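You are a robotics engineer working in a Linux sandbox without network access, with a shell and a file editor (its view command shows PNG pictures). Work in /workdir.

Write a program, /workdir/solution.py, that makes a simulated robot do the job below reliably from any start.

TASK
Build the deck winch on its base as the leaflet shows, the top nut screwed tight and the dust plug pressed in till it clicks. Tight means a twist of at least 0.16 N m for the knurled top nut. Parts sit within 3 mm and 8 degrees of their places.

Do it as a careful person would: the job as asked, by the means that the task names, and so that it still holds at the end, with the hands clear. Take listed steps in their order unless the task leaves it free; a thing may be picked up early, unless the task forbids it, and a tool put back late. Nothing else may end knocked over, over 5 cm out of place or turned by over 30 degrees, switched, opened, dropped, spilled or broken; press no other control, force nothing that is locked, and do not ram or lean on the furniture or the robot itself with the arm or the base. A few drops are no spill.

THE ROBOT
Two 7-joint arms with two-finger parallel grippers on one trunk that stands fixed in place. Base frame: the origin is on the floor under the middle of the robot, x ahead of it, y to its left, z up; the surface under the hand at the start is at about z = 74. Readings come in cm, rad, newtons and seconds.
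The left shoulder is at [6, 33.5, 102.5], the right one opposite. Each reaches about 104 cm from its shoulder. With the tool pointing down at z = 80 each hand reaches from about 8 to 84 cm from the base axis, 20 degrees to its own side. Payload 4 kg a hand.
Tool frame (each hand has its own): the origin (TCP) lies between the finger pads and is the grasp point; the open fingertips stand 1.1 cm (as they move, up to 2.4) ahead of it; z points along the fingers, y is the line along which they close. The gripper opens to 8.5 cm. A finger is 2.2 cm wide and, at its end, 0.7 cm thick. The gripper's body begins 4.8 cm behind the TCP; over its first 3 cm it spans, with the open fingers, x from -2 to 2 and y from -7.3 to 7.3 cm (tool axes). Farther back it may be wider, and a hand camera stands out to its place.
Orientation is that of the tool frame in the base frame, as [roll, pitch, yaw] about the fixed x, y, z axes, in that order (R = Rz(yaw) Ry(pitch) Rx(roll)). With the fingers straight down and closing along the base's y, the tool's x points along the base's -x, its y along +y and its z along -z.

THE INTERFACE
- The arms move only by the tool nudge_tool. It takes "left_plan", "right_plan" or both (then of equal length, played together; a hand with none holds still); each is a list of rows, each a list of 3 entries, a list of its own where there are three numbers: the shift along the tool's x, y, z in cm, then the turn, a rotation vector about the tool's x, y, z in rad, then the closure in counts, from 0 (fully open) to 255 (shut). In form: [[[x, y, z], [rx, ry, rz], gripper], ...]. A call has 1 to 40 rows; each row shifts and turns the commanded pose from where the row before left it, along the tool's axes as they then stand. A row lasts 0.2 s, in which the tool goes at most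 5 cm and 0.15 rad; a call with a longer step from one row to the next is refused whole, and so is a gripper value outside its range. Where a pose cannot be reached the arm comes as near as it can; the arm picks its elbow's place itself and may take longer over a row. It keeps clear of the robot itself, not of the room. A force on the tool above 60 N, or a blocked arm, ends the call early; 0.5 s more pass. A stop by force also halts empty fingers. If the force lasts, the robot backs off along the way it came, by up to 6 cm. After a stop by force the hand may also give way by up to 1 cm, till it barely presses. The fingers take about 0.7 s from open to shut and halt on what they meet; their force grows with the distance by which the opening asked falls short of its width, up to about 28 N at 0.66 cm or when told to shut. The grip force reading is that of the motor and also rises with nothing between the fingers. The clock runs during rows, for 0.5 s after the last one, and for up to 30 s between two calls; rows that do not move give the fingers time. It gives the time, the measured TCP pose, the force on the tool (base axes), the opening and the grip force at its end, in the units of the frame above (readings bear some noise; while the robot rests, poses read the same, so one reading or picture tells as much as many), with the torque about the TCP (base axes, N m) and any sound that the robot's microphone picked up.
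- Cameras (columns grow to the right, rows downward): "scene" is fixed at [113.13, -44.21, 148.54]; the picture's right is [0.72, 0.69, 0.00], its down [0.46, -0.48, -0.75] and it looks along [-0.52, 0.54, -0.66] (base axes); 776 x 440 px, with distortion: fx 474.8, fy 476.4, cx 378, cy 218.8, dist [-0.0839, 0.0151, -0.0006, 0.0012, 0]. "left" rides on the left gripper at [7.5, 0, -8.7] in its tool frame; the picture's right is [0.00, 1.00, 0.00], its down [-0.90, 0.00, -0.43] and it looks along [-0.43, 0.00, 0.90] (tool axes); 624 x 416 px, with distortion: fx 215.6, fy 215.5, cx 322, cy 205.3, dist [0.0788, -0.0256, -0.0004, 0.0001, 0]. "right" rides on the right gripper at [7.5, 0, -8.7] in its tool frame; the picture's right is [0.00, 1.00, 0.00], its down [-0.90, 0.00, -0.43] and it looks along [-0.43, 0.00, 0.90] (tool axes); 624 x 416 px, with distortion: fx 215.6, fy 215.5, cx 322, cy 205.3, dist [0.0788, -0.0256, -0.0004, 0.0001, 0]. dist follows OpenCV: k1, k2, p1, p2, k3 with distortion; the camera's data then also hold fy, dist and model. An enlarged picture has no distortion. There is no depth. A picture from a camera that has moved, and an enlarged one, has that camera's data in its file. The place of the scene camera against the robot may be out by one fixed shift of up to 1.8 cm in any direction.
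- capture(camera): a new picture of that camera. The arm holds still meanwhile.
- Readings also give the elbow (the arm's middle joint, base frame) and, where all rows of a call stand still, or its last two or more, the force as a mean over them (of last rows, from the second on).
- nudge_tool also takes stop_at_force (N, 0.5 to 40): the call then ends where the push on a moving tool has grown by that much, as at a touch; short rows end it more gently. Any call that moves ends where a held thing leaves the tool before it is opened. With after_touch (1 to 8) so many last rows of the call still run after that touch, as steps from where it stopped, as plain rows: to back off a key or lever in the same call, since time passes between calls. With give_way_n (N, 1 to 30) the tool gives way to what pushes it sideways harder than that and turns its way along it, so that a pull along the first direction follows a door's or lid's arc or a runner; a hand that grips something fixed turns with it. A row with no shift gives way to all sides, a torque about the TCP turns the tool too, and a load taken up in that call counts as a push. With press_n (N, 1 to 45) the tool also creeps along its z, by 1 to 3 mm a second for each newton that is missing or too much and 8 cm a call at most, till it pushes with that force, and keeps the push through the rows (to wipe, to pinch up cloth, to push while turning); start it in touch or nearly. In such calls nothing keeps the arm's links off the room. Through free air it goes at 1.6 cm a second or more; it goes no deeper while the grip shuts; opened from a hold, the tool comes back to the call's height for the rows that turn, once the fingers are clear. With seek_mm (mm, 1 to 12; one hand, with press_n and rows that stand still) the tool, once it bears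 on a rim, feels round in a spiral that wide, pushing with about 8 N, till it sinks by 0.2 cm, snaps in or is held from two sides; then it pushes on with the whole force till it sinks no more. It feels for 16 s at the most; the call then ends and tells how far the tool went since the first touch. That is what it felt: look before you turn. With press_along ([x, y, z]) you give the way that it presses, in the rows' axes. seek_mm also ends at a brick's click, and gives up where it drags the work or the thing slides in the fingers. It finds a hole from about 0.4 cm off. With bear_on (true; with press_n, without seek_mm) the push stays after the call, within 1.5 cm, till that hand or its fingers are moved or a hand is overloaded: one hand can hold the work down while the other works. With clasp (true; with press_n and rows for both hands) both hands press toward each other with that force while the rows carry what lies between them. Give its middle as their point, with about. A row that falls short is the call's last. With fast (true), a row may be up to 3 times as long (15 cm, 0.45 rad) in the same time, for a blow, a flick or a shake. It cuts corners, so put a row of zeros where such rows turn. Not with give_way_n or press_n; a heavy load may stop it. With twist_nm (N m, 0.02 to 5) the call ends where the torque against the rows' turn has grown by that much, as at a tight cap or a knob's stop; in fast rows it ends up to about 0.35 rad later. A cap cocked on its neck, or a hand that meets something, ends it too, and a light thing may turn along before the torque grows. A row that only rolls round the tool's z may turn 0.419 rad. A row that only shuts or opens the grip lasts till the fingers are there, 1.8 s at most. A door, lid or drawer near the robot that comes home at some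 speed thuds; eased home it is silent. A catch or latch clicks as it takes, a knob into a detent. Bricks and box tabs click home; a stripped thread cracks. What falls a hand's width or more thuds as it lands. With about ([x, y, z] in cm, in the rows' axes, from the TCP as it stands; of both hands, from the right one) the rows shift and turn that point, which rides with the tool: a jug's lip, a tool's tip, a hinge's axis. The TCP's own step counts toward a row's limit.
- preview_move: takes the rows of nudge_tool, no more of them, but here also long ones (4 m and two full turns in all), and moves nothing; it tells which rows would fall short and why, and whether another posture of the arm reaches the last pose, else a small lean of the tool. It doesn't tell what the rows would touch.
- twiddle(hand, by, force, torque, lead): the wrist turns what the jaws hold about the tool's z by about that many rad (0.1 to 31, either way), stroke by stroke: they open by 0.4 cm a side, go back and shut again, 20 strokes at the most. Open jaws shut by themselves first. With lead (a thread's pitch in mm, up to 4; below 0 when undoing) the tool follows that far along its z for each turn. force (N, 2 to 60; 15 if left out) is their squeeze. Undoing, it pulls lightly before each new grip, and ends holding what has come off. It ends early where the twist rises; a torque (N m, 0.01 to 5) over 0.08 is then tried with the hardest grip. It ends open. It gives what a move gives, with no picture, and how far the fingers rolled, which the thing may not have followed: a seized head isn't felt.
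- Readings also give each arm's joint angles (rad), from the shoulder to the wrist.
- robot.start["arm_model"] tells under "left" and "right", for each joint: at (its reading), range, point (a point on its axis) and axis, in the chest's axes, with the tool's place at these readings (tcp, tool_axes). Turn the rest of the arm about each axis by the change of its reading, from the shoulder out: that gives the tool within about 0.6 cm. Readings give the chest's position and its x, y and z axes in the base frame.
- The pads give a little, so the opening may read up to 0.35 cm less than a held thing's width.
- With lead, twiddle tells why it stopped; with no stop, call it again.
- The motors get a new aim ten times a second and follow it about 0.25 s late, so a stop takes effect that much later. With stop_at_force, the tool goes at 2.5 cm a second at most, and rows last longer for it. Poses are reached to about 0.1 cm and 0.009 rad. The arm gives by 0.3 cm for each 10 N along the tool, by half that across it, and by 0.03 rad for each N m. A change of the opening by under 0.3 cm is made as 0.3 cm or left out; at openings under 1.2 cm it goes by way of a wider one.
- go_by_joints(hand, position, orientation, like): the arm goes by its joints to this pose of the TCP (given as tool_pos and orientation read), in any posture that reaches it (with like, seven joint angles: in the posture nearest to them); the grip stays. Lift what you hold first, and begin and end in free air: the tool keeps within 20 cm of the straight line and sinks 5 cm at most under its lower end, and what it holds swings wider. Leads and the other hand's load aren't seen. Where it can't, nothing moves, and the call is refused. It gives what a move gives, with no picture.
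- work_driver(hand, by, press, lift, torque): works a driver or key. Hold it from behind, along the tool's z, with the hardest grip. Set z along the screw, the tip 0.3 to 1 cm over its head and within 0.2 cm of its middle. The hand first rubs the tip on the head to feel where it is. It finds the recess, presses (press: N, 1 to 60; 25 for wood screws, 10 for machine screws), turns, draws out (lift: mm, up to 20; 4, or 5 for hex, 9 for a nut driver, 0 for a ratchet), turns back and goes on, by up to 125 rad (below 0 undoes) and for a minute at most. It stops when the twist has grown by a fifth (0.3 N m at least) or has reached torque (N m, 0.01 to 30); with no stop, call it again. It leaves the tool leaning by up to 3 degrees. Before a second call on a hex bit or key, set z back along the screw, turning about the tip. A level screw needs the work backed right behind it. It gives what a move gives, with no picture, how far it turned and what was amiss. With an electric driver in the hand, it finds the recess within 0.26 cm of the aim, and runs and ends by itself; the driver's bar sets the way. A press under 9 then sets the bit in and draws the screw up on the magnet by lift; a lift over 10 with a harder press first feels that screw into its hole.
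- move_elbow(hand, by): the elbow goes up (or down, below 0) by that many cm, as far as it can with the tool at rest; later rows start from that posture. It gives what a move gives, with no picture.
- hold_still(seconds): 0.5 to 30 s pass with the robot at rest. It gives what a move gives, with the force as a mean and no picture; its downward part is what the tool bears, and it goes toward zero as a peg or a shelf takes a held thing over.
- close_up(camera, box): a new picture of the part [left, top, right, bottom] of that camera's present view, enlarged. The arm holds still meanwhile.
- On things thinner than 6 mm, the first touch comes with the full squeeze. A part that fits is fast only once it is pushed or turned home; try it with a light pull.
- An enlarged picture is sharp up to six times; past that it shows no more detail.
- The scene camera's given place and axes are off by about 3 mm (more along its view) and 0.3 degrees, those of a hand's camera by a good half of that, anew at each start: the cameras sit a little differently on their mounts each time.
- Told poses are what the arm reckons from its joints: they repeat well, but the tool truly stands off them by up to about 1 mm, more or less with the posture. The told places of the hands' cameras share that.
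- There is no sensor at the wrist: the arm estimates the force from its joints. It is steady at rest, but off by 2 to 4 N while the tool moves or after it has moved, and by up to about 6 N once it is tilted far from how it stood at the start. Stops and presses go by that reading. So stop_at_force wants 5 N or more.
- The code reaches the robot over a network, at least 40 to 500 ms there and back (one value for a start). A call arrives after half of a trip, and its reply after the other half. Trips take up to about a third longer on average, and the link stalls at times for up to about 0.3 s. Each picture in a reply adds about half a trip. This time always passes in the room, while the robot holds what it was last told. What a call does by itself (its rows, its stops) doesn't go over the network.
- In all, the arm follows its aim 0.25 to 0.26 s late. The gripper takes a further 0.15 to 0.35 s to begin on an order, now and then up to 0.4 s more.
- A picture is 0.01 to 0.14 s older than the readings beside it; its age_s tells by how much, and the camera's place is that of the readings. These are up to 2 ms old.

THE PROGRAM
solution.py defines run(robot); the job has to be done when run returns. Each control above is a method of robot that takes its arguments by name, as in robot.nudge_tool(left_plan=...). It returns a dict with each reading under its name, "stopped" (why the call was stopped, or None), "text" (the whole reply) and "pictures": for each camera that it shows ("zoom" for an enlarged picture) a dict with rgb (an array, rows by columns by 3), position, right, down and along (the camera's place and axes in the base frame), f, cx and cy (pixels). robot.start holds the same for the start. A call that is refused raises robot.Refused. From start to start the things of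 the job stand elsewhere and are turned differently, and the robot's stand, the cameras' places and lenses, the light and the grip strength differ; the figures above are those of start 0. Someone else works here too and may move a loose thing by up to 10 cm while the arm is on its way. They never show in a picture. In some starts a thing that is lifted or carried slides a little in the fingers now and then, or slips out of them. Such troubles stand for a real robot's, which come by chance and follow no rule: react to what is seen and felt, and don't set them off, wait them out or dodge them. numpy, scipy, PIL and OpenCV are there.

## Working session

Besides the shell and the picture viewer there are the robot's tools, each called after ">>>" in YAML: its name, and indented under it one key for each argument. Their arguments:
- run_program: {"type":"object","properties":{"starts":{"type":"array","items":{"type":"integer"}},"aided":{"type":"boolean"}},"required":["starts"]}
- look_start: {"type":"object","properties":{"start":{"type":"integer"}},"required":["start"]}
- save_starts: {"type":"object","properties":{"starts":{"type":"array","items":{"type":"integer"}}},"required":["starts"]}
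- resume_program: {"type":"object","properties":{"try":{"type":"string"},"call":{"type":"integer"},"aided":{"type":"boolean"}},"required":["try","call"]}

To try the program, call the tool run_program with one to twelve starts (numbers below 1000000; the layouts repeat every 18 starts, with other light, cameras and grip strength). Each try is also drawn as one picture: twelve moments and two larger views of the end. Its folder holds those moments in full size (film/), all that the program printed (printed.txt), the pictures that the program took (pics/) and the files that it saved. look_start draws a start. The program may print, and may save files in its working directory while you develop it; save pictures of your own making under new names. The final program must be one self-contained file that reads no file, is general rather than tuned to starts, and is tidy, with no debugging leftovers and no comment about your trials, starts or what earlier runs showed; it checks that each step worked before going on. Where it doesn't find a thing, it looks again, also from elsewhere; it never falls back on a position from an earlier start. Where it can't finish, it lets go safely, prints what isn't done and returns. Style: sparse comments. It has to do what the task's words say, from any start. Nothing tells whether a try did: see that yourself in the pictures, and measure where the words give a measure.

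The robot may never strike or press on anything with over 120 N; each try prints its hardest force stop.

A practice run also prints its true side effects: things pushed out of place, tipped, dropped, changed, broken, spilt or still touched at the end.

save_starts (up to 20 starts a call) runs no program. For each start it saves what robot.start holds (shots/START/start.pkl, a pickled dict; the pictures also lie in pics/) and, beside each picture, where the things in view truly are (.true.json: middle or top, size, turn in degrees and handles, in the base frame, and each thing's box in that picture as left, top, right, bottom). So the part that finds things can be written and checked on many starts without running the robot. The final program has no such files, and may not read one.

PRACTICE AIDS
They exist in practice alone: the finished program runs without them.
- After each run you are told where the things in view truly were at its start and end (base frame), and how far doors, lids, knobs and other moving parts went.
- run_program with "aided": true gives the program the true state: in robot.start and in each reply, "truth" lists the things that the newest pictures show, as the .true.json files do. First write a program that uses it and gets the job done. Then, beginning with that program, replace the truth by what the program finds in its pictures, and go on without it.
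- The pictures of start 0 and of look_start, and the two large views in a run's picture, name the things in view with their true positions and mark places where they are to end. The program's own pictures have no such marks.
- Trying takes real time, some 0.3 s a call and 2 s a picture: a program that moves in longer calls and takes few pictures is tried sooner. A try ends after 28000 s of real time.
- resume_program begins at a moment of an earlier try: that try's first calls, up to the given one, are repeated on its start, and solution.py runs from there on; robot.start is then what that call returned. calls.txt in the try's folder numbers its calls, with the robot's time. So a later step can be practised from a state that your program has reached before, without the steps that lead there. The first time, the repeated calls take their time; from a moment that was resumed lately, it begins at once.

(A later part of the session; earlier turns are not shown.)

```bash
cd /workdir; cat dev/p3_survey.py; cat dev/h_drop.py
```

```text
# ---------------------------------------------------------------- finding things

CELL = 0.2


class Raster:
    """A level grid over the bench; rows run along x, columns along y."""

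    def __init__(self, low, high):
        self.low = np.array(low, float)
        self.shape = tuple(int(n) for n in np.ceil((np.array(high) - self.low) / CELL))
        self.xy = self.low + CELL * np.moveaxis(np.indices(self.shape), 0, 2)

    def index(self, points):
        i, j = (np.clip((points[..., k] - self.low[k]) / CELL + 0.5, 0, self.shape[k] - 1).astype(int) for k in (0, 1))
        return i * self.shape[1] + j

    def warp(self, view, image, z):
        axes = np.stack([EY * CELL, EX * CELL, np.r_[self.low, z] - view.camera.o], 1)
        return cv2.warpPerspective(image, view.K @ view.camera.R.T @ axes, self.shape[::-1],
                                   flags=cv2.INTER_LINEAR | cv2.WARP_INVERSE_MAP)

    def share(self, views, colour, z):
        """For each cell at height z, how much of what sees it sees that colour; -1 where nothing does."""
        hits, looks = np.zeros((2,) + self.shape, np.float32)
        for view in views:
            along = view.camera.R[:, 2]
            depth = self.xy @ along[:2] + z * along[2] - view.camera.o @ along
            weight = ((depth > 3) * np.minimum(view.K[0, 0] / np.maximum(depth, 3), 20) ** 2).astype(np.float32)
            hits += weight * self.warp(view, view.mask(colour), z)
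            looks += weight * self.warp(view, view.mask("free"), z)
        return np.where(looks > 4, hits / np.maximum(looks, 4), -1)

    def peaks(self, score, floor, apart):
        score = score.copy()
        while score.max() > floor:
            i, j = np.unravel_index(score.argmax(), score.shape)
            yield self.xy[i, j], float(score[i, j])
            cv2.circle(score, (int(j), int(i)), int(apart / CELL), floor, -1)


def disc(radius):
    return cv2.getStructuringElement(cv2.MORPH_ELLIPSE, (2 * round(radius / CELL) + 1,) * 2)


def ring_mean(share, inner, outer):
    """The mean of a share over a ring about each cell, and how much of that ring was seen."""
    n = int(outer / CELL) + 1
    r = np.hypot(*np.mgrid[-n:n + 1, -n:n + 1]) * CELL
    kernel = (np.clip((outer - r) / CELL + 0.5, 0, 1) * np.clip((r - inner) / CELL + 0.5 + (inner == 0), 0, 1))
    kernel = (kernel / kernel.sum()).astype(np.float32)
    total, seen = (cv2.filter2D(m.astype(np.float32), -1, kernel, borderType=cv2.BORDER_CONSTANT)
                   for m in (np.maximum(share, 0), share >= 0))
    return total / np.maximum(seen, 0.4)


def sharpest(views, point, n):
    seeing = [v for v in views if v.sees(np.array([point]))[0]]
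    return sorted(seeing, key=lambda v: -v.scale(point))[:n]


def find_leaflet(views, raster, level):
    """Its foot is a straight white edge on the bench, with bare bench before it and at both its ends."""
    white, bench = (cv2.resize(np.maximum(raster.share(views, c, level + 0.3), 0), None, fx=0.25, fy=0.25,
                               interpolation=cv2.INTER_AREA) for c in ("white", "bench"))
    i, j = np.mgrid[-32:33, -32:33] * 4 * CELL
    best = 0.0, None
    for yaw in np.arange(0, 360, 3) * DEG:
        x, y = i * math.cos(yaw) + j * math.sin(yaw), abs(j * math.cos(yaw) - i * math.sin(yaw))
        inside, front = (x < 0) & (x > -2.4) & (y < SHEET_HALF), (x > 0) & (x < 2.4) & (y < SHEET_HALF)
        ends = (abs(x) < 2) & (y > SHEET_HALF) & (y < SHEET_HALF + 2.5)
        score = sum(cv2.filter2D(m, -1, (w * k / k.sum()).astype(np.float32), borderType=cv2.BORDER_CONSTANT)
                    for m, k, w in ((white, inside, 0.6), (bench, front, 0.3), (bench, ends, 0.1)))
        if score.max() > best[0]:
            cell = np.array(np.unravel_index(score.argmax(), score.shape))
            best = float(score.max()), Frame(np.r_[raster.low + (4 * cell + 1.5) * CELL, level], rot(EZ * yaw))
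    if best[0] < 0.65:
        return None
    wide = [v for v in views if v.K[0, 0] < 300]
    return fit(wide, SHEET, best[1], FLAT + [(ZERO, EZ * 0.05)], 1.5)[0]


def find_base(views, raster, level):
    share = raster.share(views, "brass", level + DISC)
    score = ring_mean(share, 0, 5.3) - ring_mean(share, 5.8, 8)
    for xy, _ in raster.peaks(score, 0.4, 6):
        near = sharpest(views, np.r_[xy, level + DISC], 6)
        frame, _ = best_of(fit(near[:2], BASE, Frame(np.r_[xy, level], rot(EZ * yaw)), FLAT + SPIN, 0.8)
                           for yaw in np.arange(0, 180, 6) * DEG)
        frame, support = fit(near, BASE, frame, FLAT + SPIN + shifts(EZ), 0.3)
        if support > 0.3:
            return frame
    return None


def standing_parts(views, raster, part, level, allowed):
    """Places where the pictures look like that part standing at a level, as (support, thing)."""
    z, inner, outer = part.spot
    share = raster.share(views, part.colour, level + z)
    edge = part.radius if part is DRUM else max(r for r, h in part.outline if h > z - 0.3)
    score = ring_mean(share, inner, outer) - ring_mean(share, edge + 0.25, edge + 0.9)
    found = []
    for xy, _ in itertools.islice(raster.peaks(score * allowed, 0.4, part.radius + 0.4), 20):
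        near = sharpest(views, np.r_[xy, level + z], 4)
        frame = fit(near, part, Frame(np.r_[xy, level]), FLAT, 0.5 + 0.1 * part.radius)[0]
        support = sum(fit([view], part, frame, FLAT, 0.3)[1] for view in near) / max(len(near), 2)
        found.append((support, Thing(part, frame)))
    return found


def other_things(views, raster, level, known):
    """Heights of all else: the most that fits the silhouettes, and flat tops for the small blocks."""
    solid, heights = ~known, np.zeros(raster.shape, np.float32)
    steps = (0.1, 0.5, 1, 1.5, 2, 3, 4, 6, 8)
    for low, high in zip(steps, steps[1:]):
        solid = solid & (raster.share(views, "bench", level + low) < 0.12)
        heights[solid] = high
    n, labels, stats, _ = cv2.connectedComponentsWithStats((heights > 0).astype(np.uint8))
    area = stats[:, cv2.CC_STAT_AREA] * CELL ** 2
    heights[area[labels] < 0.3] = 0
    for i in np.flatnonzero((area > 10) & (area < 80)):
        middle, size, turn = cv2.minAreaRect(cv2.findNonZero((labels == i).astype(np.uint8)))
        if stats[i, cv2.CC_STAT_AREA] < 0.8 * size[0] * size[1]:
            continue
        corners = cv2.boxPoints(((0, 0), np.add(size, 1), turn))[:, ::-1] * CELL
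        top = Wires([line(np.r_[a, 0], np.r_[b, 0], 20) for a, b in zip(corners, np.roll(corners, 1, 0))])
        foot = np.r_[raster.low + CELL * np.array(middle[::-1]), level]
        near, tops = sharpest(views, foot, 6), np.arange(0.8, 4.1, 0.2)
        support = [fit(near, top, Frame(foot + EZ * z), FLAT, 0.1)[1] for z in tops]
        if max(support) > 0.4:
            outline = np.round(cv2.boxPoints((middle, size, turn))).astype(np.int32)
            cv2.fillConvexPoly(heights, outline, tops[np.argmax(support)] + 0.15)
    return heights


class Thing:
    """A part in a place; it is `sure` once it has been made out from several sides."""

    def __init__(self, part, frame, sure=False):
        self.part, self.frame, self.sure = part, frame, sure

    def middle(self):
        return self.frame([0, 0, self.part.height / 2])

    def points(self):
        return self.frame(self.part.cloud)


def some(points, n):
    return points[np.linspace(0, len(points) - 1, n).astype(int)]


def lowest(points, cell):
    """The lowest of the points in each upright column of a width."""
    order = np.argsort(points[:, 2])
    return points[order[np.unique((np.round(points[:, :2] / cell) * cell)[order], axis=0, return_index=True)[1]]]


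def rough_places(views, raster, grounds, part, point, allowed):
    """Tries a part in every attitude, let down on the ground about a point; gives the best matches first."""
    blur, centre, found = max(0.12, 0.08 * part.size), EZ * part.height / 2, []
    every = (slice(None, None, int(blur / CELL) + 1),) * 2
    cells, face = raster.xy[every][allowed[every]], some(part.cloud, 25) - centre
    fields = [view.nearness(blur * view.scale(point), part.colour) for view in views]
    for lean in np.arange(0, 91 if part.two_way else 181, 15) * DEG:
        for heading in np.linspace(0, 2 * math.pi, max(1, round(24 * math.sin(lean))), endpoint=False):
            R = leaning(heading, lean)
            skin = lowest((part.cloud - centre) @ R.T, 3 * blur)
            under = raster.index(cells[:, None] + skin[:, :2])
            middles = np.concatenate([np.c_[cells, (ground.take(under) - skin[:, 2]).max(1)] for ground in grounds])
            middles = np.unique(middles.round(1), axis=0)
            score = np.zeros(len(middles))
            for view, field in zip(views, fields):
                points, tangents = (some(a, 50) for a in part.edges((view.camera.o - point) @ R + centre))
                points, tangents = (points - centre) @ R.T, tangents @ R.T
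                du, dv = (view.pixels(point + points + 0.01 * tangents) - view.pixels(point + points)).T
                layer = np.float32(np.r_[np.round(np.arctan2(dv, du) * BINS / math.pi) % BINS, [BINS] * len(face)])
                points, rows = np.r_[points, face @ R.T], view.valid.shape[0]
                u, v, w = (np.float32((middles - view.camera.o) @ axis)[:, None] + np.float32(points @ axis)
                           for axis in view.K @ view.camera.R.T)
                score += cv2.remap(field, u / w, np.clip(v / w, 0, rows - 1) + rows * layer, cv2.INTER_NEAREST).mean(1)
            for _ in range(3):
                best = middles[score.argmax()]
                found.append((score.max(), Thing(part, Frame(best - R @ centre, R), True)))
                score[np.linalg.norm(middles - best, axis=1) < 1] = -9
    kept = []
    for _, thing in sorted(found, key=lambda pair: -pair[0]):
        if len(kept) < 20 and all(norm(thing.middle() - t.middle()) > 4 * blur
                                  or abs(thing.frame.R[:, 2] @ t.frame.R[:, 2]) < 0.92 for t in kept):
            kept.append(thing)
    return kept


def refine(views, thing, others):
    """Fits a thing's place and tilt; gives the share of its edges that is met."""
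    for rough in (0.12, 0.06):
        frame = thing.frame
        moves = FLAT + shifts(EZ) + turns(frame, thing.middle(), *frame.R.T[:2])
        thing.frame, support = fit(views, Group(frame, [thing], others), frame, moves, 0.2, 20.0, rough=rough)
    return support


def settle(thing, raster, ground):
    """Lets a thing that was found nearly at rest come to rest."""
    part, (x, y, z), middle = thing.part, thing.frame.R[:, 2], thing.middle()
    for lean in (0, part.lying, math.pi):
        if abs(math.atan2(math.hypot(x, y), z) - lean) < 0.15 / part.size:
            R = leaning(math.atan2(y, x), lean)
            thing.frame = Frame(middle - R[:, 2] * part.height / 2, R)
    gap = (thing.points()[:, 2] - ground.take(raster.index(thing.points()))).min()
    thing.frame = thing.frame.moved(-EZ * gap * (abs(gap) < 0.35))


def contrast(views, thing, others):
    """How much more of a thing's colour there is within its outline than about it."""
    points, inside, outside = some(thing.points(), 300), [np.zeros(20)], [np.zeros(20)]
    for view in views:
        seen, colour, uv = view.sees(points), view.mask(thing.part.colour), view.pixels(points)
        for other in others:
            local = other.frame.inverse()
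            seen &= ~other.part.hides(local(points), local(view.camera.o))
        about = cv2.fillConvexPoly(np.ones(colour.shape, np.uint8), cv2.convexHull(np.int32(np.clip(uv, -9e3, 9e3))), 0)
        away = cv2.distanceTransform(about, cv2.DIST_L2, 3) / view.scale(thing.middle())
        inside.append(view.read(colour, uv)[seen])
        outside.append(colour[(away > 0.15) & (away < 0.5) & (view.mask("free") > 0)])
    return float(np.concatenate(inside).mean() - np.concatenate(outside).mean())


class Bench:
    """What stands where. `others` are the heights of all that has no model, `fixed` the same as first seen."""

    def __init__(self):
        self.raster = Raster((20, -66), (106, 66))
        self.level = 74.0
        self.base = self.leaflet = self.others = self.fixed = self.top = None
        self.loose, self.doubtful, self.fitted, self.misses = [], [], [], []

    def within(self, frame):
        return np.moveaxis((self.raster.xy - frame.o[:2]) @ frame.R[:2, :2], 2, 0)

    def built(self):
        return [Thing(BASE, self.base)] + self.fitted

    def missed(self, thing):
        """The hand's poses in the failed attempts on a thing."""
        return [pose for old, pose in self.misses if old.part is thing.part and norm(old.middle() - thing.middle()) < 1]

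    def read(self, views):
        raster = self.raster
        self.leaflet = find_leaflet(views, raster, self.level) or self.leaflet
        self.base = self.base or find_base(views, raster, self.level)
        if self.base is None or self.leaflet is None:
            raise Trouble("the base or the leaflet is not to be seen")
        for view in views:
            view.blank(self.leaflet(SHEET_BULK))
        floor = np.maximum(raster.share(views, "bench", self.level + 0.1), 0)
        x, y = self.within(self.leaflet)
        sheet = (x < 1.5) & (x > -SHEET_DEPTH) & (abs(y) < SHEET_HALF + 2)
        labels = cv2.connectedComponents(np.pad(np.uint8((floor < 0.3) & ~sheet), 1, constant_values=1))[1]
        self.top = cv2.dilate(np.uint8(labels == labels[0, 0]), disc(2.5))[1:-1, 1:-1] == 0
        self.top &= (x > 0) | ~sheet
        plate = abs(self.within(self.base)).max(0)
        self.loose, self.doubtful = [], []
        for part, count in COUNTS.items():
            count -= sum(thing.part is part for thing in self.fitted)
            allowed = self.top & (plate > 7) & (ring_mean(floor, part.radius + 0.3, part.radius + 1.5) > 0.3)
            levels = [] if not count else [0, STAND] if part is WASHER else [0]
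            found = [(support - 0.15 * len(self.missed(thing)), thing) for z in levels
                     for support, thing in standing_parts(views, raster, part, self.level + z, allowed)]
            for support, thing in sorted(found, key=lambda pair: -pair[0]):
                if count and all(norm((thing.frame.o - t.frame.o)[:2]) > max(part.radius, t.part.radius) + 0.2
                                 for t in self.loose):
                    (self.loose if support > 0.39 else self.doubtful).append(thing)
                    count -= support > 0.39
        known = (plate < 7.4) | sheet
        for thing in self.loose:
            if thing.frame.o[2] < self.level + STAND / 2:
                known |= np.hypot(*self.within(thing.frame)) < thing.part.radius + 0.35
        self.others = other_things(views, raster, self.level, known)
        if self.fixed is None:
            self.fixed = self.others.copy()

    def blobs(self, where):
        """The middles of the patches on the bench that might be a part."""
        _, _, stats, middles = cv2.connectedComponentsWithStats(np.uint8(where & self.top))
        return [np.r_[self.raster.low + CELL * middle[::-1], self.level + 1]
                for area, middle in zip(stats[:, cv2.CC_STAT_AREA] * CELL ** 2, middles) if 0.3 < area < 130]

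    def hiding_places(self, seat, near):
        """Where to look for a part that went astray near a point, the likeliest first."""
        def ordered(points):
            return sorted(points, key=lambda point: norm((point - near)[:2]))

        new = self.blobs(self.others > cv2.dilate(self.fixed, disc(0.6)) * 1.5)
        corners = [self.base([6 * x, 6 * y, PLATE]) for x, y in SIGNS]
        around = [np.r_[near[:2], self.level + 1] + rot(EZ * yaw) @ EX * 10 for yaw in YAWS[::4]]
        doubtful = [thing.middle() for thing in self.doubtful if thing.part is seat.part]
        return (ordered(new + [self.base(EZ * DISC)])[:5] + [seat.middle()] + doubtful[:3]
                + ordered(corners + self.blobs(self.others > 0))[:12] + ordered(around))

    def identify(self, views, seat, point):
        """The best match for a part in close pictures of a point, be it on its seat, as (likeness, thing)."""
        part, raster, built = seat.part, self.raster, self.built()
        for view in views:
            view.mute(Group(self.base, built + self.loose), self.base)
        grounds = [self.heights(self.fixed), self.heights(0 * self.fixed)]
        allowed = self.top & (np.hypot(*self.within(Frame(point))) < 9)
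        things = rough_places(views, raster, grounds, part, point, allowed) if allowed.sum() > 100 else []
        things += [Thing(part, seat.frame, True)] * (norm(seat.middle() - point) < 9)
        found = [(0.0, None)]
        for thing in things:
            support = refine(views, thing, built)
            settle(thing, raster, grounds[1])
            sunk = np.mean(thing.points()[:, 2] < self.level + self.fixed.take(raster.index(thing.points())) - 0.2)
            if all(norm(thing.middle() - other.middle()) > 0.5 for other in self.loose + self.fitted):
                likeness = support * contrast(views, thing, built) * (1 - 0.5 * sunk) + 0.05 * seat.holds(thing)
                found.append((likeness * 0.7 ** len(self.missed(thing)), thing))
        return max(found, key=lambda pair: pair[0])

    def adopt(self, thing):
        """Takes a thing among the loose ones, and its shape out of the heights."""
        points, cover = thing.points(), np.zeros(self.raster.shape, np.uint8)
        cover.flat[self.raster.index(points)] = 1
        close, near = (cv2.dilate(cover, disc(gap)) > 0 for gap in (0.4, 1.2))
        self.fixed[close] = np.minimum(self.fixed[close], max(points[:, 2].min() - self.level, 0))
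        self.others[near] = self.fixed[near]
        self.loose.append(thing)

    def heights(self, others, without=None, post=True):
        heights = others + np.float32(self.level)
        heights[abs(self.within(self.base)).max(0) < 7.05] = self.level + PLATE
        x, y = self.within(self.leaflet)
        roof = np.minimum((0.3 - x) / SHEET_RUN, (x + SHEET_DEPTH + 1) / (SHEET_DEPTH - SHEET_RUN))
        np.maximum(heights, self.level + np.minimum(roof, 1) * SHEET_TOP * (abs(y) < SHEET_HALF + 0.3), out=heights)
        points = np.concatenate([self.base(BASE.cloud[post | (BASE.cloud[:, 2] <= COLLAR)])]
                                + [thing.points() for thing in self.loose + self.fitted if thing is not without])
        np.maximum.at(heights.reshape(-1), self.raster.index(points), points[:, 2])
        return heights

    def room(self, without=None, post=True):
        return Room(self, self.heights(self.others, without, post))


class Room:
    """The heights on the bench, widened by each of several gaps."""
    GAPS = (0.2, 0.4, 0.8, 1.4)

    def __init__(self, bench, heights):
        self.raster, self.level, self.leaflet = bench.raster, bench.level, bench.leaflet
        self.heights = np.stack([cv2.dilate(heights, disc(gap)).reshape(-1) for gap in self.GAPS])

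    def clearance(self, points):
        """For each gap, how far sets of points stand over all that is near them."""
        return (points[..., 2].astype(np.float32) - self.heights.take(self.raster.index(points), 1)).min(-1)

    def off_leaflet(self, points):
        x, y, z = self.leaflet.inverse()(points).T
        back = SHEET_DEPTH - SHEET_RUN
        faces = [(x * SHEET_TOP + z * SHEET_RUN) / math.hypot(SHEET_TOP, SHEET_RUN), z - SHEET_TOP,
                 (z * back - (x + SHEET_DEPTH) * SHEET_TOP) / math.hypot(SHEET_TOP, back)]
        return np.hypot(np.maximum(np.max(faces, 0), 0), np.maximum(abs(y) - SHEET_HALF, 0)).min()
# practice only: opens the fingers part way through a carry, once per step; a step that fails is skipped
RNG, DROPPED = [None], set()
@hook(Job, "insert")
def _(inner, s, carry):
    if RNG[0] is None: RNG[0] = np.random.default_rng(int(s.bench.base.o[0] * 1e6) % 100000)
    rng, arm = RNG[0], carry.arm
    first = s.done not in DROPPED; DROPPED.add(s.done)
    if not first or rng.random() > DROP_SHARE.get(s.done, 0): return inner(s, carry)
    seat = carry.seat; hover = seat.frame.o + EZ * (seat.entry + 0.9)
    way = arm.way(s.bench.room(), bulk(arm.width(), arm.grip), arm.grip.pose(hover + (hover - s.bench.base.o) * [1, 1, 0], carry.put[3]), True)
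    if not way: return inner(s, carry)
    way = way[0]; k = int(len(way) * rng.random() ** 0.8) + 1
    arm.move(way[0], 2.5); arm.move(way[:k], 2.5)
    tip = rng.uniform(-0.3, 0.3); off = np.array([0, 0, 1.5 * abs(tip), 0, tip])
    rest = way[k - 1:k + 3] + off
    if arm.chain.span(rest).max() > STRETCH: rest = rest - off
    arm.move(rest[0])
    note("DROP", seat.part.name, "from", arm.foot() - s.bench.base.o, "tip", tip / DEG)
    grip, arm.grip = arm.grip, None; arm.open_to(grip.opening); arm.move(rest, 2.5, settle=True)
    raise Trouble("induced drop", where=arm.pose()[:3])
@hook(Job, "persist")
def _(inner, s, action, *a):
    try: return inner(s, action, *a)
    except GiveUp:
        note("SKIPPED", STEPS[s.done].part.name); print("SKIPPED", STEPS[s.done].part.name)
        s.withdraw()
        if action == s.fit_part:
            step = a[0]
            s.bench.fitted.append(Seat(step.part, Frame(s.bench.base([0, step.y, step.home])), step.entry - step.home))
PATIENCE, DROP_SHARE = 8, {0: 1, 1: 0.6, 2: .2, 3: .2, 4: .4, 5: .2, 6: .2, 7: .2, 8: 0.7, 9: .2, 10: .2, 11: 0.7}
```

```bash
cd /workdir; cat tmp/sh.py; cat tmp/lg.py; cat dev/rn.py; for s in 51 53; do echo == $s; cut -c1-230 runs/026_start$s/notes.txt | head -70; done
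```

```text
"""python3 tmp/sh.py run call [call ...] [cols=n] : montage of the pictures at/before these calls, with truth printed"""
exec(open('/workdir/dev/rn.py').read())
R=Run(sys.argv[1]); ims=[]; cols=3; part=None; size=(520,347)
for a in sys.argv[2:]:
    if '=' in a: exec(a); continue
    i=max(k for k in R.file if k<=int(a)); im=cv2.resize(cv2.imread(R.file[i]),size,interpolation=cv2.INTER_AREA); cv2.putText(im,str(i),(5,20),0,0.7,(0,255,255),2); ims.append(im)
    if part: print(i,[(t['centre'],t.get('tilt')) for t in R.truth(i,part)])
mont(ims,cols,'tmp/a.png')
import pickle, sys, numpy as np
np.set_printoptions(precision=2,suppress=True,linewidth=200)
def show(run,a,b,names=()):
    log=pickle.load(open(f'/workdir/runs/{run}/log.pkl','rb')); t=None
    for i,(n,k,r,p) in enumerate(log,1):
        c=r.get('clock')
        if a<=i<=b:
            h='left' if 'left_plan' in k or k.get('hand',k.get('camera'))=='left' else 'right'
            if c is not None: print(i,n[:5],h[0],len(k.get(h+'_plan',[])),f"t{c:.1f}(+{c-t:.1f})",np.array(r[h+'_tool_pos']),'w',r[h+'_grip_width'],'F',np.array(r.get(h+'_mean force',r[h+'_contact_force'])).round(1),(r['stopped'] or '')[:42],r.get('heard') or '',{x:y for x,y in r.items() if 'short' in x or 'reach' in x or 'short' in str(y) and x!='text'} or '')
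            else: print(i,n[:5],h[0],[(x['name'][-7:],x['centre'],x['tilt']) for x in r.get('truth',[]) if any(m in x['name'] for m in names)])
        if c: t=c
if __name__=='__main__': show(sys.argv[1],int(sys.argv[2]),int(sys.argv[3]),sys.argv[4:])
"""access to a dev run: snapshots and views by call number"""
exec(open('/workdir/dev/off.py').read())
import gzip
PARTS={p.name:p for p in COUNTS}
TRUE={'gear pin':PIN,'winch gear':GEAR,'thrust washer':WASHER,'roller bearing':BEARING,'bearing spacer':SPACER,'drive shaft':SHAFT,'winch drum':DRUM,'knurled top nut':NUT,'dust plug':PLUG}
class Run:
    def __init__(s,name):
        s.dir='/workdir/runs/'+name; s.log=pickle.load(open(s.dir+'/log.pkl','rb')); s.start,s.snaps=pickle.load(gzip.open(s.dir+'/snaps.pkl.gz'))
        files=sorted((f for f in glob.glob(s.dir+'/pics/*.png') if not f.split('/')[-1].startswith('000')),key=lambda f:int(f.split('/')[-1].split('_')[0])); s.file={}; s.last={}; last=None
        for i,(n,k,r,p) in enumerate(s.log,1):
            if 'left_tool_pos' in r: last=r
            if p: s.file[i]=files.pop(0)
            s.last[i]=last
        s.mount={h:Frame(*a['mount']) for h,a in zip(SIDE,s.snaps[-1]['arms'])}
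        import os
        s.notes=open(s.dir+('/notes.txt' if os.path.exists(s.dir+'/notes.txt') else '/printed.txt')).read().splitlines()
    def view(s,i):
        h=s.log[i-1][1]['camera']; r=s.last[i]; tool=Frame(r[h+'_tool_pos'],euler(r[h+'_orientation']))
        return View(load(s.file[i][:-4]),tool@s.mount[h],tool,r[h+'_grip_width'])
    def truth(s,i,part=None): return [t for t in s.log[i-1][2].get('truth',[]) if part is None or TRUE.get(t['name']) is part]
    def snap(s,i): return [d for d in s.snaps if d['call']<=i][-1]
    def bench(s,i):
        d=i if isinstance(i,dict) else s.snap(i); b=Bench(); b.level=d['level']; b.base=Frame(*d['base']); b.leaflet=Frame(*d['leaflet']); b.others=d['others'].astype(np.float32)
        b.fixed=d.get('fixed',s.snaps[0]['others']).astype(np.float32); b.top=d.get('top',b.fixed<7)
        b.loose,b.fitted=([Thing(PARTS[n],Frame(*f)) for n,f in d[k]] for k in ('loose','fitted')); return b
def seat_of(d): n,o,e=d['seat']; return Seat(PARTS[n],Frame(o),e)
def tilt_of(t): return round(math.acos(np.clip(t.frame.R[2,2],-1,1))/DEG)
== 51
[4] calibrate left [-0.1   0.18 -0.12] 0.74
[18] calibrate right [-0.07 -0.    0.15] 0.71
[30] survey [('drum', [60.5, -43.2, 74.0]), ('top nut', [41.3, -19.5, 74.0]), ('thrust washer', [59.0, 12.9, 74.8]), ('roller bearing', [67.2, 24.9, 74.0]), ('roller bearing', [53.2, -7.1, 74.0]), ('bearing spacer', [68.3, -23.7, 
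[33]   * move_elbow None {'right hand out of reach, approached as far as the arm can': 'row 1'}
[33] elbow right 16.30 [-0.13  0.9  -0.34  1.24 -0.14  1.22  2.05]
[33] gauge [ 56.96 -17.03  74.03] [ 0.  0. -0.] 0.70
[33] take gear pin right [ 46.39 -10.38  75.28] cost 2.00 grip [-0.4   0.    3.73] -12.00 pick [-90. -12.] put [ 56.96 -13.53  79.56] [-90. -12.] direct
[36]  look [ 0.05 -0.01  0.  ] 0.10 0.70
[38]  down [ 0.02 -0.09  0.06  0.   -0.01] False [-0.7, 1.1, 1.4] deeper 0
[39]  shut 0.81 [ 0.03 -0.09  0.07  0.   -0.01] [-0.7, 1.3, 1.6]
[43] DROP gear pin from [-3.55  6.44  3.73] tip 0.09
[44] TROUBLE induced drop [ 57.02 -10.6   81.52]
[73] survey [('drum', [60.5, -43.2, 74.0]), ('top nut', [41.2, -19.5, 74.0]), ('thrust washer', [59.0, 12.8, 74.8]), ('roller bearing', [67.3, 24.9, 74.0]), ('roller bearing', [53.2, -7.1, 74.0]), ('bearing spacer', [68.2, -23.7, 
[80]   * move_elbow None {'right hand out of reach, approached as far as the arm can': 'row 1'}
[80] elbow right 12.45 [ 0.41  0.79  0.32  1.32 -0.3   1.15 -0.56]
[80] identify gear pin at [ 57. -17.  77.] -> 0.20 [ 54.27 -10.26  76.81] 18 true [((61.2, 19.7, 75.2), 0), ((54.4, -10.6, 76.7), 0)]
[80] take gear pin right [ 54.27 -10.26  76.81] cost 2.34 grip [-0.75  0.    3.73] -12.00 pick [-73.86   5.73] put [ 56.96 -13.19  79.56] [-90. -12.] direct
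[83]  look [0.   0.05 0.  ] 1.03 0.39
[85]  down [ 0.01 -0.07 -0.01 -0.   -0.  ] False [-0.1, -0.7, 0.3] deeper 0
[86]  shut 0.81 [ 0.01 -0.09 -0.01 -0.   -0.  ] [-0.4, -0.6, 0.5]
[92]  hold [0.2  0.01 0.  ] 0.02 0.39 0.39
[92]  base [0.02 0.01 0.  ] 0.62
[94]  sink [0.01 0.02 0.82] True [-0.7, 1.4, 1.9] 0.81
[97]  hold [-0.05 -0.    0.02] 0.36 0.44 0.44
[97]  base [ 0.    0.02 -0.01] 0.62
[100]  sink [0.   0.05 0.84] True [-0.7, 2.0, -0.2] 0.81
[103]  hold [ 0.  0. -0.] -0.04 0.41 0.41
[103]  base [0.03 0.01 0.  ] 0.60
[105]  sink [0.2  0.07 0.79] True [0.2, 1.8, 0.4] 0.81
[108]  hold [-0.07 -0.    0.02] 0.20 0.40 0.40
[108]  base [ 0.03  0.02 -0.  ] 0.60
[110]  sink [-0.13  0.02  0.8 ] True [0.3, 2.3, 0.9] 0.81
[113]  hold [ 0.02 -0.   -0.  ] -0.14 0.38 0.38
[113]  base [ 0.04  0.03 -0.02] 0.61
[115]  sink [-0.08  0.14  0.79] True [-1.1, 2.4, 0.4] 0.81
[118]  hold [0.5  0.01 0.  ] -13.80 0.32 0.32
[118]  base [ 0.03  0.02 -0.02] 0.62
[121]  sink [ 0.08 -0.13  0.83] True [-1.5, 1.0, 0.8] 0.81
[124]  hold [ 0.06 -0.01  0.39] -6.95 0.34 0.32
[124]  base [-0.    0.02 -0.02] 0.58
[128]  sink [0.06 0.18 1.48] True [-0.8, 3.5, -2.2] 0.81
[131]  hold [ 0.35  0.03 -0.  ] -0.21 0.39 0.39
[131]  base [ 0.02  0.01 -0.01] 0.59
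[134]  sink [0.09 0.06 0.53] True [-1.1, 1.3, 0.1] 0.81
[137]  check [0.04 0.1  0.18] 0.74 0.49
[137] take gear pin right [61.21 19.71 75.28] cost 4.60 grip [-0.79  0.    3.72] -24.00 pick [-270.  -24.] put [ 56.95 -20.92  79.56] [-270.  -24.] direct
[140]  look [-0.01 -0.07  0.  ] 0.22 0.69
[142]  down [-0.    0.03  0.   -0.    0.  ] False [-1.2, 0.4, 0.4] deeper 0
[143]  shut 0.81 [ 0.01  0.03  0.02 -0.    0.  ] [-1.2, 0.5, 0.5]
[147] DROP gear pin from [8.45 4.87 3.42] tip -15.10
[148] TROUBLE induced drop [ 65.93 -20.32  80.46]
[177] survey [('drum', [60.4, -43.2, 74.0]), ('top nut', [41.3, -19.5, 74.0]), ('thrust washer', [59.0, 12.9, 74.8]), ('roller bearing', [67.3, 24.9, 74.0]), ('roller bearing', [53.2, -7.2, 74.0]), ('bearing spacer', [68.3, -23.7,
[180]   * move_elbow None {'right hand out of reach, approached as far as the arm can': 'row 1'}
[180] elbow right 14.98 [-0.12  0.89 -0.31  1.24 -0.17  1.22  2.06]
[185]   * move_elbow None {'right hand out of reach, approached as far as the arm can': 'row 1'}
[185] elbow right 4.83 [ 0.32  0.78  0.14  1.33 -0.17  1.11 -0.65]
[185] identify gear pin at [ 57. -17.  77.] -> 0.05 [ 57.15 -20.02  76.85] 0 true [((66.7, -13.0, 74.4), 90), ((57.0, -13.9, 77.0), 0)]
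[191] identify gear pin at [ 66. -13.  75.] -> 0.21 [ 66.67 -12.96  74.64] 79 true [((66.7, -13.0, 74.4), 90), ((57.0, -13.9, 77.0), 0)]
[191] take gear pin right [ 66.67 -12.96  74.64] cost -0.43 grip [ 0.57 -0.    2.73] 15.00 pick [-170.13   15.  ] put PINCH 0.80 
[193]  look [ 0.03 -0.07  0.  ] 3.93 0.32
[195]  down [ 0.01 -0.04  0.03 -0.    0.  ] False [-1.6, 2.5, 0.2] deeper 0
[196]  shut 0.81 [ 0.01 -0.03  0.03 -0.    0.  ] [-1.7, 2.6, 0.3]
[201]  hold [ 0.03  0.   -0.01] -0.04 0.19 0.19
[203]  set down [ 0.02 -0.02 -0.02] [-1.5, 1.4, 1.2]
[209]   * move_elbow None {'right hand out of reach, approached as far as the arm can': 'row 1'}
[209] elbow right 8.65 [-0.41  0.65 -0.23  1.8  -0.49  0.63  1.67]
[214]   * move_elbow None {'right hand out of reach, approached as far as the arm can': 'row 1'}
[214] elbow right 13.34 [ 0.18  0.72  0.37  1.55 -0.4   0.96 -1.22]
[214] identify gear pin at [ 58. -31.  75.] -> 0.21 [ 57.93 -30.76  74.43] 90 true [((57.9, -30.7, 74.4), 90), ((57.0, -13.9, 77.0), 0)]
[214] take gear pin right [ 57.93 -30.76  74.43] cost -0.90 grip [0.   0.   2.81] 0.00 pick [-256.84    0.  ] put PINCH 2.50 
== 53
[4] calibrate left [ 0.22  0.15 -0.2 ] 0.77
[18] calibrate right [-0.07  0.02 -0.07] 0.73
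[30] survey [('drum', [63.9, -31.5, 74.0]), ('top nut', [71.6, -8.5, 74.0]), ('thrust washer', [58.9, 23.1, 74.8]), ('roller bearing', [58.5, 13.7, 74.0]), ('roller bearing', [71.8, 1.3, 74.0]), ('bearing spacer', [62.0, 31.0, 74.
[32] gauge [56.99 -7.04 74.04] [ 0.  0. -0.] 0.76
[32] take gear pin right [40.84 10.91 75.29] cost 2.75 grip [-0.4   0.    3.73] -12.00 pick [-90. -12.] put [57.   -3.53 79.57] [-90. -12.] direct
[35]  look [ 0.08 -0.06  0.  ] 0.38 0.65
[37]  down [-0.   -0.01  0.02  0.01  0.  ] False [-0.6, 0.5, 0.5] deeper 0
[38]  shut 0.81 [ 0.01 -0.01  0.02  0.01  0.  ] [-0.5, 0.4, 0.6]
[42] DROP gear pin from [-9.68 14.11  2.43] tip 14.02
[43] TROUBLE induced drop [52.16  3.1  80.61]
[72] survey [('drum', [63.8, -31.5, 74.0]), ('top nut', [71.5, -8.5, 74.0]), ('thrust washer', [58.9, 23.0, 74.8]), ('roller bearing', [58.5, 13.7, 74.0]), ('roller bearing', [71.7, 1.3, 74.0]), ('bearing spacer', [62.0, 31.1, 74.
[79]   * move_elbow None {'left hand out of reach, approached as far as the arm can': 'row 1'}
[79] elbow left 12.30 [ 0.65  0.76  0.33  1.43 -0.34  1.05 -0.76]
[79] identify gear pin at [50.  6. 75.] -> 0.18 [49.61  5.91 74.44] 90 true [((45.8, 18.4, 75.2), 0), ((49.6, 5.9, 74.4), 90)]
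[79] take gear pin left [45.7  18.47 75.29] cost 2.30 grip [-0.75  0.    3.73] -12.00 pick [270. -12.] put [57.   -3.19 79.57] [270. -12.] direct
[81]  look [0.1  0.01 0.  ] 0.15 0.67
[83]  down [-0.   -0.05  0.03  0.01 -0.  ] False [0.8, -0.7, 0.8] deeper 0
[84]  shut 0.81 [ 0.01 -0.05  0.05  0.01 -0.  ] [0.9, -0.9, 0.7]
[90]  hold [-0.04  0.    0.02] 0.19 0.50 0.50
[90]  base [-0.    0.04 -0.05] 0.61
[94]  sink [0.04 0.03 0.04] False [0.0, 0.5, 7.3] 0.81
[97]  check [-0.02  0.09  0.06] 0.77 0.35
[97] take gear pin left [49.61  5.91 74.44] cost 1.62 grip [-0.88  0.    2.56] 0.00 pick [63.76  0.  ] put PINCH 2.50 
[100]  look [-0.01 -0.03  0.  ] 1.02 0.51
[102]  down [-0.02 -0.04 -0.26 -0.    0.  ] False [0.8, -0.6, 0.9] deeper 0.25
[103]  shut 2.49 [-0.01 -0.04 -0.23 -0.    0.  ] [0.0, -0.6, 1.6]
[108]  hold [ 0.33 -0.01  0.  ] 0.04 0.08 0.08
[110]  set down [-0.01  0.03  0.02] [0.1, -1.5, 1.3]
[116]   * move_elbow None {'left hand out of reach, approached as far as the arm can': 'row 1'}
[116] elbow left 11.92 [ 0.43  0.69 -0.3   1.73 -0.36  0.71  1.7 ]
[121]   * move_elbow None {'left hand out of reach, approached as far as the arm can': 'row 1'}
[121] elbow left 13.62 [ 1.07  0.72  0.38  1.54 -0.4   0.98 -1.06]
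[121] identify gear pin at [36. -9. 75.] -> 0.18 [36.11 -8.69 74.44] 90 true [((57.0, -4.0, 77.0), 0), ((36.2, -8.5, 74.4), 90)]
[121] take gear pin right [36.11 -8.69 74.44] cost -0.83 grip [-0.62 -0.    2.73] -15.00 pick [-117.89  -15.  ] put PINCH 2.50 
[125]  look [0.14 0.25 0.  ] 2.30 0.36
[127]  down [ 0.    0.05 -0.23 -0.01  0.  ] False [-0.8, -0.9, 3.0] deeper 0.33
[128]  shut 2.52 [ 0.    0.1  -0.18 -0.01  0.01] [-0.6, -0.3, 4.2]
[133]  hold [0.17 0.01 0.  ] 0.01 0.07 0.07
[135]  set down [-0.01 -0.05  0.01] [-1.8, 0.2, 3.6]
[145]   * move_elbow None {'right hand out of reach, approached as far as the arm can': 'row 1'}
[145] elbow right 9.88 [ 0.87  0.69  0.29  1.58 -0.34  0.91 -1.48]
[145] identify gear pin at [43.  3. 75.] -> 0.23 [42.74  3.32 74.44] 90 true [((57.0, -4.0, 77.0), 0), ((42.8, 3.3, 74.4), 90)]
[145] take gear pin left [42.74  3.32 74.44] cost -0.90 grip [-0.   -0.    2.81] 0.00 pick [238.69   0.  ] put PINCH 2.50 
[149]  look [0.09 0.13 0.  ] 1.46 0.43
[151]  down [ 0.05  0.01 -0.47  0.01 -0.  ] False [-0.6, 0.3, -0.4] deeper 0.50
[152]  shut 2.49 [ 0.05 -0.   -0.46  0.01 -0.  ] [-0.5, 0.2, -0.4]
[157]  hold [ 0.18 -0.04 -0.  ] 0.01 0.06 0.06
[159]  set down [-0.02  0.01 -0.02] [-0.2, 0.4, 3.9]
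[169]   * move_elbow None {'left hand out of reach, approached as far as the arm can': 'row 1'}
[169] elbow left 15.71 [ 0.8   0.8  -0.36  1.38  0.33  1.1   0.34]
[169] identify gear pin at [36. -9. 75.] -> 0.21 [36.06 -8.8  74.44] 90 true [((57.0, -4.0, 77.0), 0), ((36.1, -8.7, 74.4), 90)]
[169] take gear pin right [36.06 -8.8  74.44] cost -0.83 grip [-0.62  0.    2.73] -15.00 pick [-120.68  -15.  ] put PINCH 2.50 
[173]  look [0.12 0.17 0.  ] 0.84 0.46
[176]  down [ 0.01 -0.   -0.22  0.   -0.  ] False [-1.4, -0.1, 0.5] deeper 0.33
[177]  shut 2.49 [ 0.01  0.04 -0.18  0.    0.  ] [-2.3, 0.8, 3.2]
[182]  hold [0.19 0.02 0.  ] 0.01 0.08 0.08
[184]  set down [-0.05 -0.01  0.02] [-1.4, 0.7, 0.1]
[194]   * move_elbow None {'right hand out of reach, approached as far as the arm can': 'row 1'}
[194] elbow right 13.27 [ 0.92  0.69  0.38  1.59 -0.41  0.92 -1.42]
[194] identify gear pin at [43.  3. 75.] -> 0.20 [42.71  3.4  74.44] 90 true [((57.0, -4.0, 77.0), 0), ((42.7, 3.3, 74.4), 90)]
[194] take gear pin left [42.71  3.4  74.44] cost -0.90 grip [-0.   -0.    2.81] 0.00 pick [67.18  0.  ] put PINCH 2.50 
[198]  look [-0.13 -0.12  0.  ] 0.84 0.30
[200]  down [-0.01  0.05 -0.41  0.01  0.  ] False [0.5, 0.1, -0.6] deeper 0.50
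[201]  shut 2.52 [ 0.    0.04 -0.39  0.01  0.  ] [0.5, 0.1, -0.5]
[206]  hold [0.17 0.01 0.  ] 0.05 0.05 0.05
[208]  set down [ 0.01 -0.05 -0.04] [0.8, -0.4, 6.3]
[214]   * move_elbow None {'left hand out of reach, approached as far as the arm can': 'row 1'}
[214] elbow left 13.25 [ 0.41  0.7  -0.34  1.72 -0.33  0.71  1.67]
[219]   * move_elbow None {'left hand out of reach, approached as far as the arm can': 'row 1'}
[219] elbow left 12.66 [ 1.06  0.72  0.35  1.53 -0.38  0.98 -1.09]
```

```bash
cd /workdir; cat tmp/t67.py; cat dev/off.py | head -40; cat tmp/t52.py | head -40; diff <(sed -n '/^def grips/,/^def stances/p' bak/dev_r025/p4_plan.py) <(sed -n '/^def grips/,/^def stances/p' dev/p4_plan.py)
```

```text
"""fallen parts rolled against something: can they be taken?"""
exec(open('/workdir/tmp/mock.py').read().split("STEPS=[")[0])
cv2.setNumThreads(1)
def go(arm,room,goal): put_arm(arm,route(arm.chain,arm.joints(),room,bulk(OPEN),arm.pose(),goal)[1])
def case(seed):
    rng=np.random.default_rng(seed); s=int(rng.integers(18)); b=bench(s); b.fixed=b.others.copy(); link=L(pickle.load(open(f'/workdir/shots/{s}/start.pkl','rb'))); arms=[Arm(link,h) for h in SIDE]
    for a in arms: go(a,b.room(),a.aloft(*PARK)); a.parked=True
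    i=int(rng.choice([0,1,0,1,2,3,4,5,6,7,8,10,11,11]))
    for st in STEPS[:i+1]:
        old=[t for t in b.loose if t.part is st.part][0]; b.loose.remove(old); seat=Seat(st.part,Frame(b.base([0,st.y,st.home])),st.entry-st.home)
        if st is not STEPS[i]: b.fitted.append(seat)
    part=seat.part; lean={PIN:[90],SHAFT:[85.4],PLUG:[50,180],WASHER:[0]}.get(part,[0,90]); R=leaning(rng.uniform(0,6.28),rng.choice(lean)*DEG)
    ground=b.heights(b.others); P=(part.cloud-EZ*part.height/2)@R.T
    def rest(xy): return (ground.take(b.raster.index(P+np.r_[xy,0]))-P[:,2]).max()
    flat=-P[:,2].min()
    for _ in range(200):
        k=rng.random(); xy=old.frame.o[:2]*(1-k)+b.base.o[:2]*k+rng.normal(size=2); z=rest(xy)
        if min(abs(z-flat-b.level-h) for h in (0,PLATE,DISC))>0.06 or abs(ground.take(b.raster.index(np.r_[xy,0][None]))[0]-(z-flat))>0.06: continue
        d=rot(EZ*rng.uniform(0,6.28))[:2,0]*0.05
        for n in range(200):
            if abs(rest(xy+d)-z)>0.06: break
            xy=xy+d
        if n<199 and rest(xy+d)>z: break
    t=Thing(part,Frame(np.r_[xy,z]-R[:,2]*part.height/2,R),True); b.loose.append(t)
    return s,b,arms,t,seat
def desc(c,seat): return None if c is None else f"{c.arm.name[0]} c{c.cost:.1f} w{c.grip.width} pick {(c.pick[3:]/DEG).round()} {'direct' if c.seat is seat else 'PINCH' if c.seat is None else 'relay %d'%round(math.acos(c.seat.frame.R[2,2])/DEG)}"
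if __name__=='__main__':
    for seed in eval(sys.argv[1]):
        s,b,arms,t,seat=case(seed); t0=time.time(); c=first_carry(arms,b,[t],seat); t1=time.time(); c=c or any_pinch(arms,b,t)
        print(seed,'L',s,t.part.name,(t.middle()-b.base.o).round(1),round(math.acos(np.clip(t.frame.R[2,2],-1,1))/DEG),desc(c,seat),round(t1-t0),round(time.time()-t1),flush=True)
import glob, json, pickle, sys, time
sys.path.insert(0,'/workdir/tmp'); sys.path.insert(0,'/workdir/dev')
for _f in sorted(glob.glob('/workdir/dev/p[0-9]_*.py')): exec(compile(open(_f).read(),_f,'exec'))
from meas import load
def note(*a): print(*a)
from mont import mont
np.set_printoptions(precision=3, suppress=True, linewidth=170)
def euler(o): return rot(EZ*o[2])@rot(EY*o[1])@rot(EX*o[0])
_a=np.array([-.4302,0,.9027]); _a/=norm(_a)
def nominal(h): return Frame([7.507,0,-8.709 if h=='left' else -8.752],np.stack([EY,np.cross(_a,EY),_a],1))
def shots(run):
    log=pickle.load(open(run+'/log.pkl','rb')); files=sorted(glob.glob(run+'/pics/*.png'))[3:]; out=[]; last=None
    for n,k,r,p in log:
        if 'left_tool_pos' in r: last=r
        if p:
            h=k['camera']; f=files.pop(0)
            out.append(dict(h=h,pic=load(f[:-4]),box=k.get('box'),tool=None if h=='scene' else Frame(last[h+'_tool_pos'],euler(last[h+'_orientation'])),w=last.get(h+'_grip_width'),f=f))
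    return out
def overlay(v,shape,frame,margin=0.06,gamma=1,col=(0,0,255),im=None,k=1):
    if im is None: im=cv2.resize(cv2.cvtColor((255*(np.clip(v.rgb,0,255)/255)**gamma).astype(np.uint8),cv2.COLOR_RGB2BGR),None,fx=k,fy=k,interpolation=cv2.INTER_CUBIC)
    P=frame(shape.edges(frame.inverse()(v.camera.o))[0]); P=P[v.sees(P,margin)]
    for u in (v.pixels(P)+.5)*k-.5: cv2.circle(im,(int(round(u[0])),int(round(u[1]))),1,col,-1)
    return im
RUNS={int(d.split('start')[1])%18:d for d in glob.glob('/workdir/runs/007_*')+glob.glob('/workdir/runs/019_*')+glob.glob('/workdir/runs/020_*')}
def truth(s):
    T={}
    for f in glob.glob(f'/workdir/shots/{s%18}/pics/*.true.json'):
        for t in json.load(open(f))['things']: T[(t['name'],tuple(t['centre']))]=t
    return list(T.values())
def bgr(v,gamma=1): return cv2.cvtColor((255*(np.clip(v.rgb,0,255)/255)**gamma).astype(np.uint8),cv2.COLOR_RGB2BGR)
def survey_views(s):
    S=shots(RUNS[s]); M={}; V=[]
    for sh in S:
        if sh['box'] and sh['box'][1]==190:
            m=nominal(sh['h']); v=View(sh['pic'],m,None)
            fr,sup=max([fit([v],pad_edges(OPEN),Frame(m.R[:,2]*d),shifts(*m.R.T),0.5) for d in (-.6,-.3,0,.3,.6)],key=lambda a:a[1])
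            M[sh['h']]=m.moved(-fr.o)
    for sh in S:
        if not(sh['box'] and sh['box'][1]>150):
            v=View(sh['pic'],sh['tool']@M[sh['h']],sh['tool']); v.h=sh['h']; V.append(v)
exec(open('/workdir/dev/rn.py').read())
from scipy.spatial.transform import Rotation as Rot
class L:
    def __init__(s,st): s.readings=dict(st)
def arms_at(R,sn):
    st=dict(R.start); st['pictures']={h:dict(p,rgb=np.zeros((416,624,3))) for h,p in st['pictures'].items()}
    link=L(st); arms=[Arm(link,h) for h in SIDE]; link.readings=dict(R.last[sn['call']])
    for a,d in zip(arms,sn['arms']): a.turned,a.parked,a.mid_yaw,a.mount=d['turned'],d['parked'],d['mid_yaw'],Frame(*d['mount'])
    return arms
def desc(c,seat): return None if c is None else f"{c.arm.name[0]} c{c.cost:.1f} off {c.grip.offset.round(2)} tilt {c.grip.tilt/DEG:.0f} pick {(c.pick[3:]/DEG).round()} {'direct' if c.seat is seat else 'relay %s %d'%(c.seat.frame.o.round(),tilt_of(c.seat))}"
if __name__=='__main__':
  for d in sorted(glob.glob('runs/023_*')):
    R=Run(d[5:])
    for l in R.notes:
        if 'cannot be taken' in l:
            call=int(l[1:l.index(']')]); sn=[s for s in R.snaps if s['label']=='pick_for' and s['call']<=call][-1]
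            b=R.bench(sn); seat=seat_of(sn); things=[t for t in b.loose if t.part is seat.part]; t0=time.time()
            c=first_carry(arms_at(R,sn),b,things,seat)
            print(d[14:],call,sn['call'],seat.part.name,[(t.middle().round(1),tilt_of(t)) for t in things],desc(c,seat),round(time.time()-t0))
2,5c2
<     """From above, the part's axis crosses the pads' front edge `aside` from its middle, at the height `end`.
< 
<     The grips from the side and from below serve to turn a fallen part.
<     """
---
>     """Grips from above, then those from the side and from below that serve to turn a fallen part."""
8,15c5,13
<         for aside, up in itertools.product((-0.7, -0.35, 0, 0.35, 0.7), (0, 0.2, 0.4, 0.55, 0.7, 1)):
<             end, z = part.pad_end + up, np.linspace(low, high, 20)
<             x = aside + (z - end) * math.sin(tilt)
<             met = (z >= end - 1e-6) & (abs(x) < 0.95)
<             corner = end + aside * math.sin(tilt) - 1.1 * abs(math.sin(tilt))
<             if met.mean() > 0.3 and corner > -0.62:
<                 cost = 4 * (1 - met.mean()) + 1.5 * abs(x[met].mean()) + up
<                 found.append(Grip(part, tilt, EZ * end - attitude(0, tilt) @ [aside, 0, tip], cost))
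---
>         for aside, up in itertools.product((-0.7, -0.35, 0, 0.35, 0.7), (0, 0.2, 0.42, 0.6, 0.9)):
>             height = part.pad_end + up + 0.5 + aside * math.sin(tilt) + 0.6 * abs(math.sin(tilt))
>             z = np.linspace(low, high, 20) - height
>             x = aside + z * math.sin(tilt)
>             inside = bite(x, 0.5 + z * math.cos(tilt))
>             met = inside > 0.1
>             if met.mean() > 0.3 and (inside.max() > 0.37 or part is WASHER):
>                 cost = 4 * (1 - met.mean()) + 8 * (0.5 - inside.max()) + 1.5 * abs(x[met].mean()) + up
>                 found.append(Grip(part, tilt, EZ * height - attitude(0, tilt) @ [aside, 0, tip - 0.5], cost))
```

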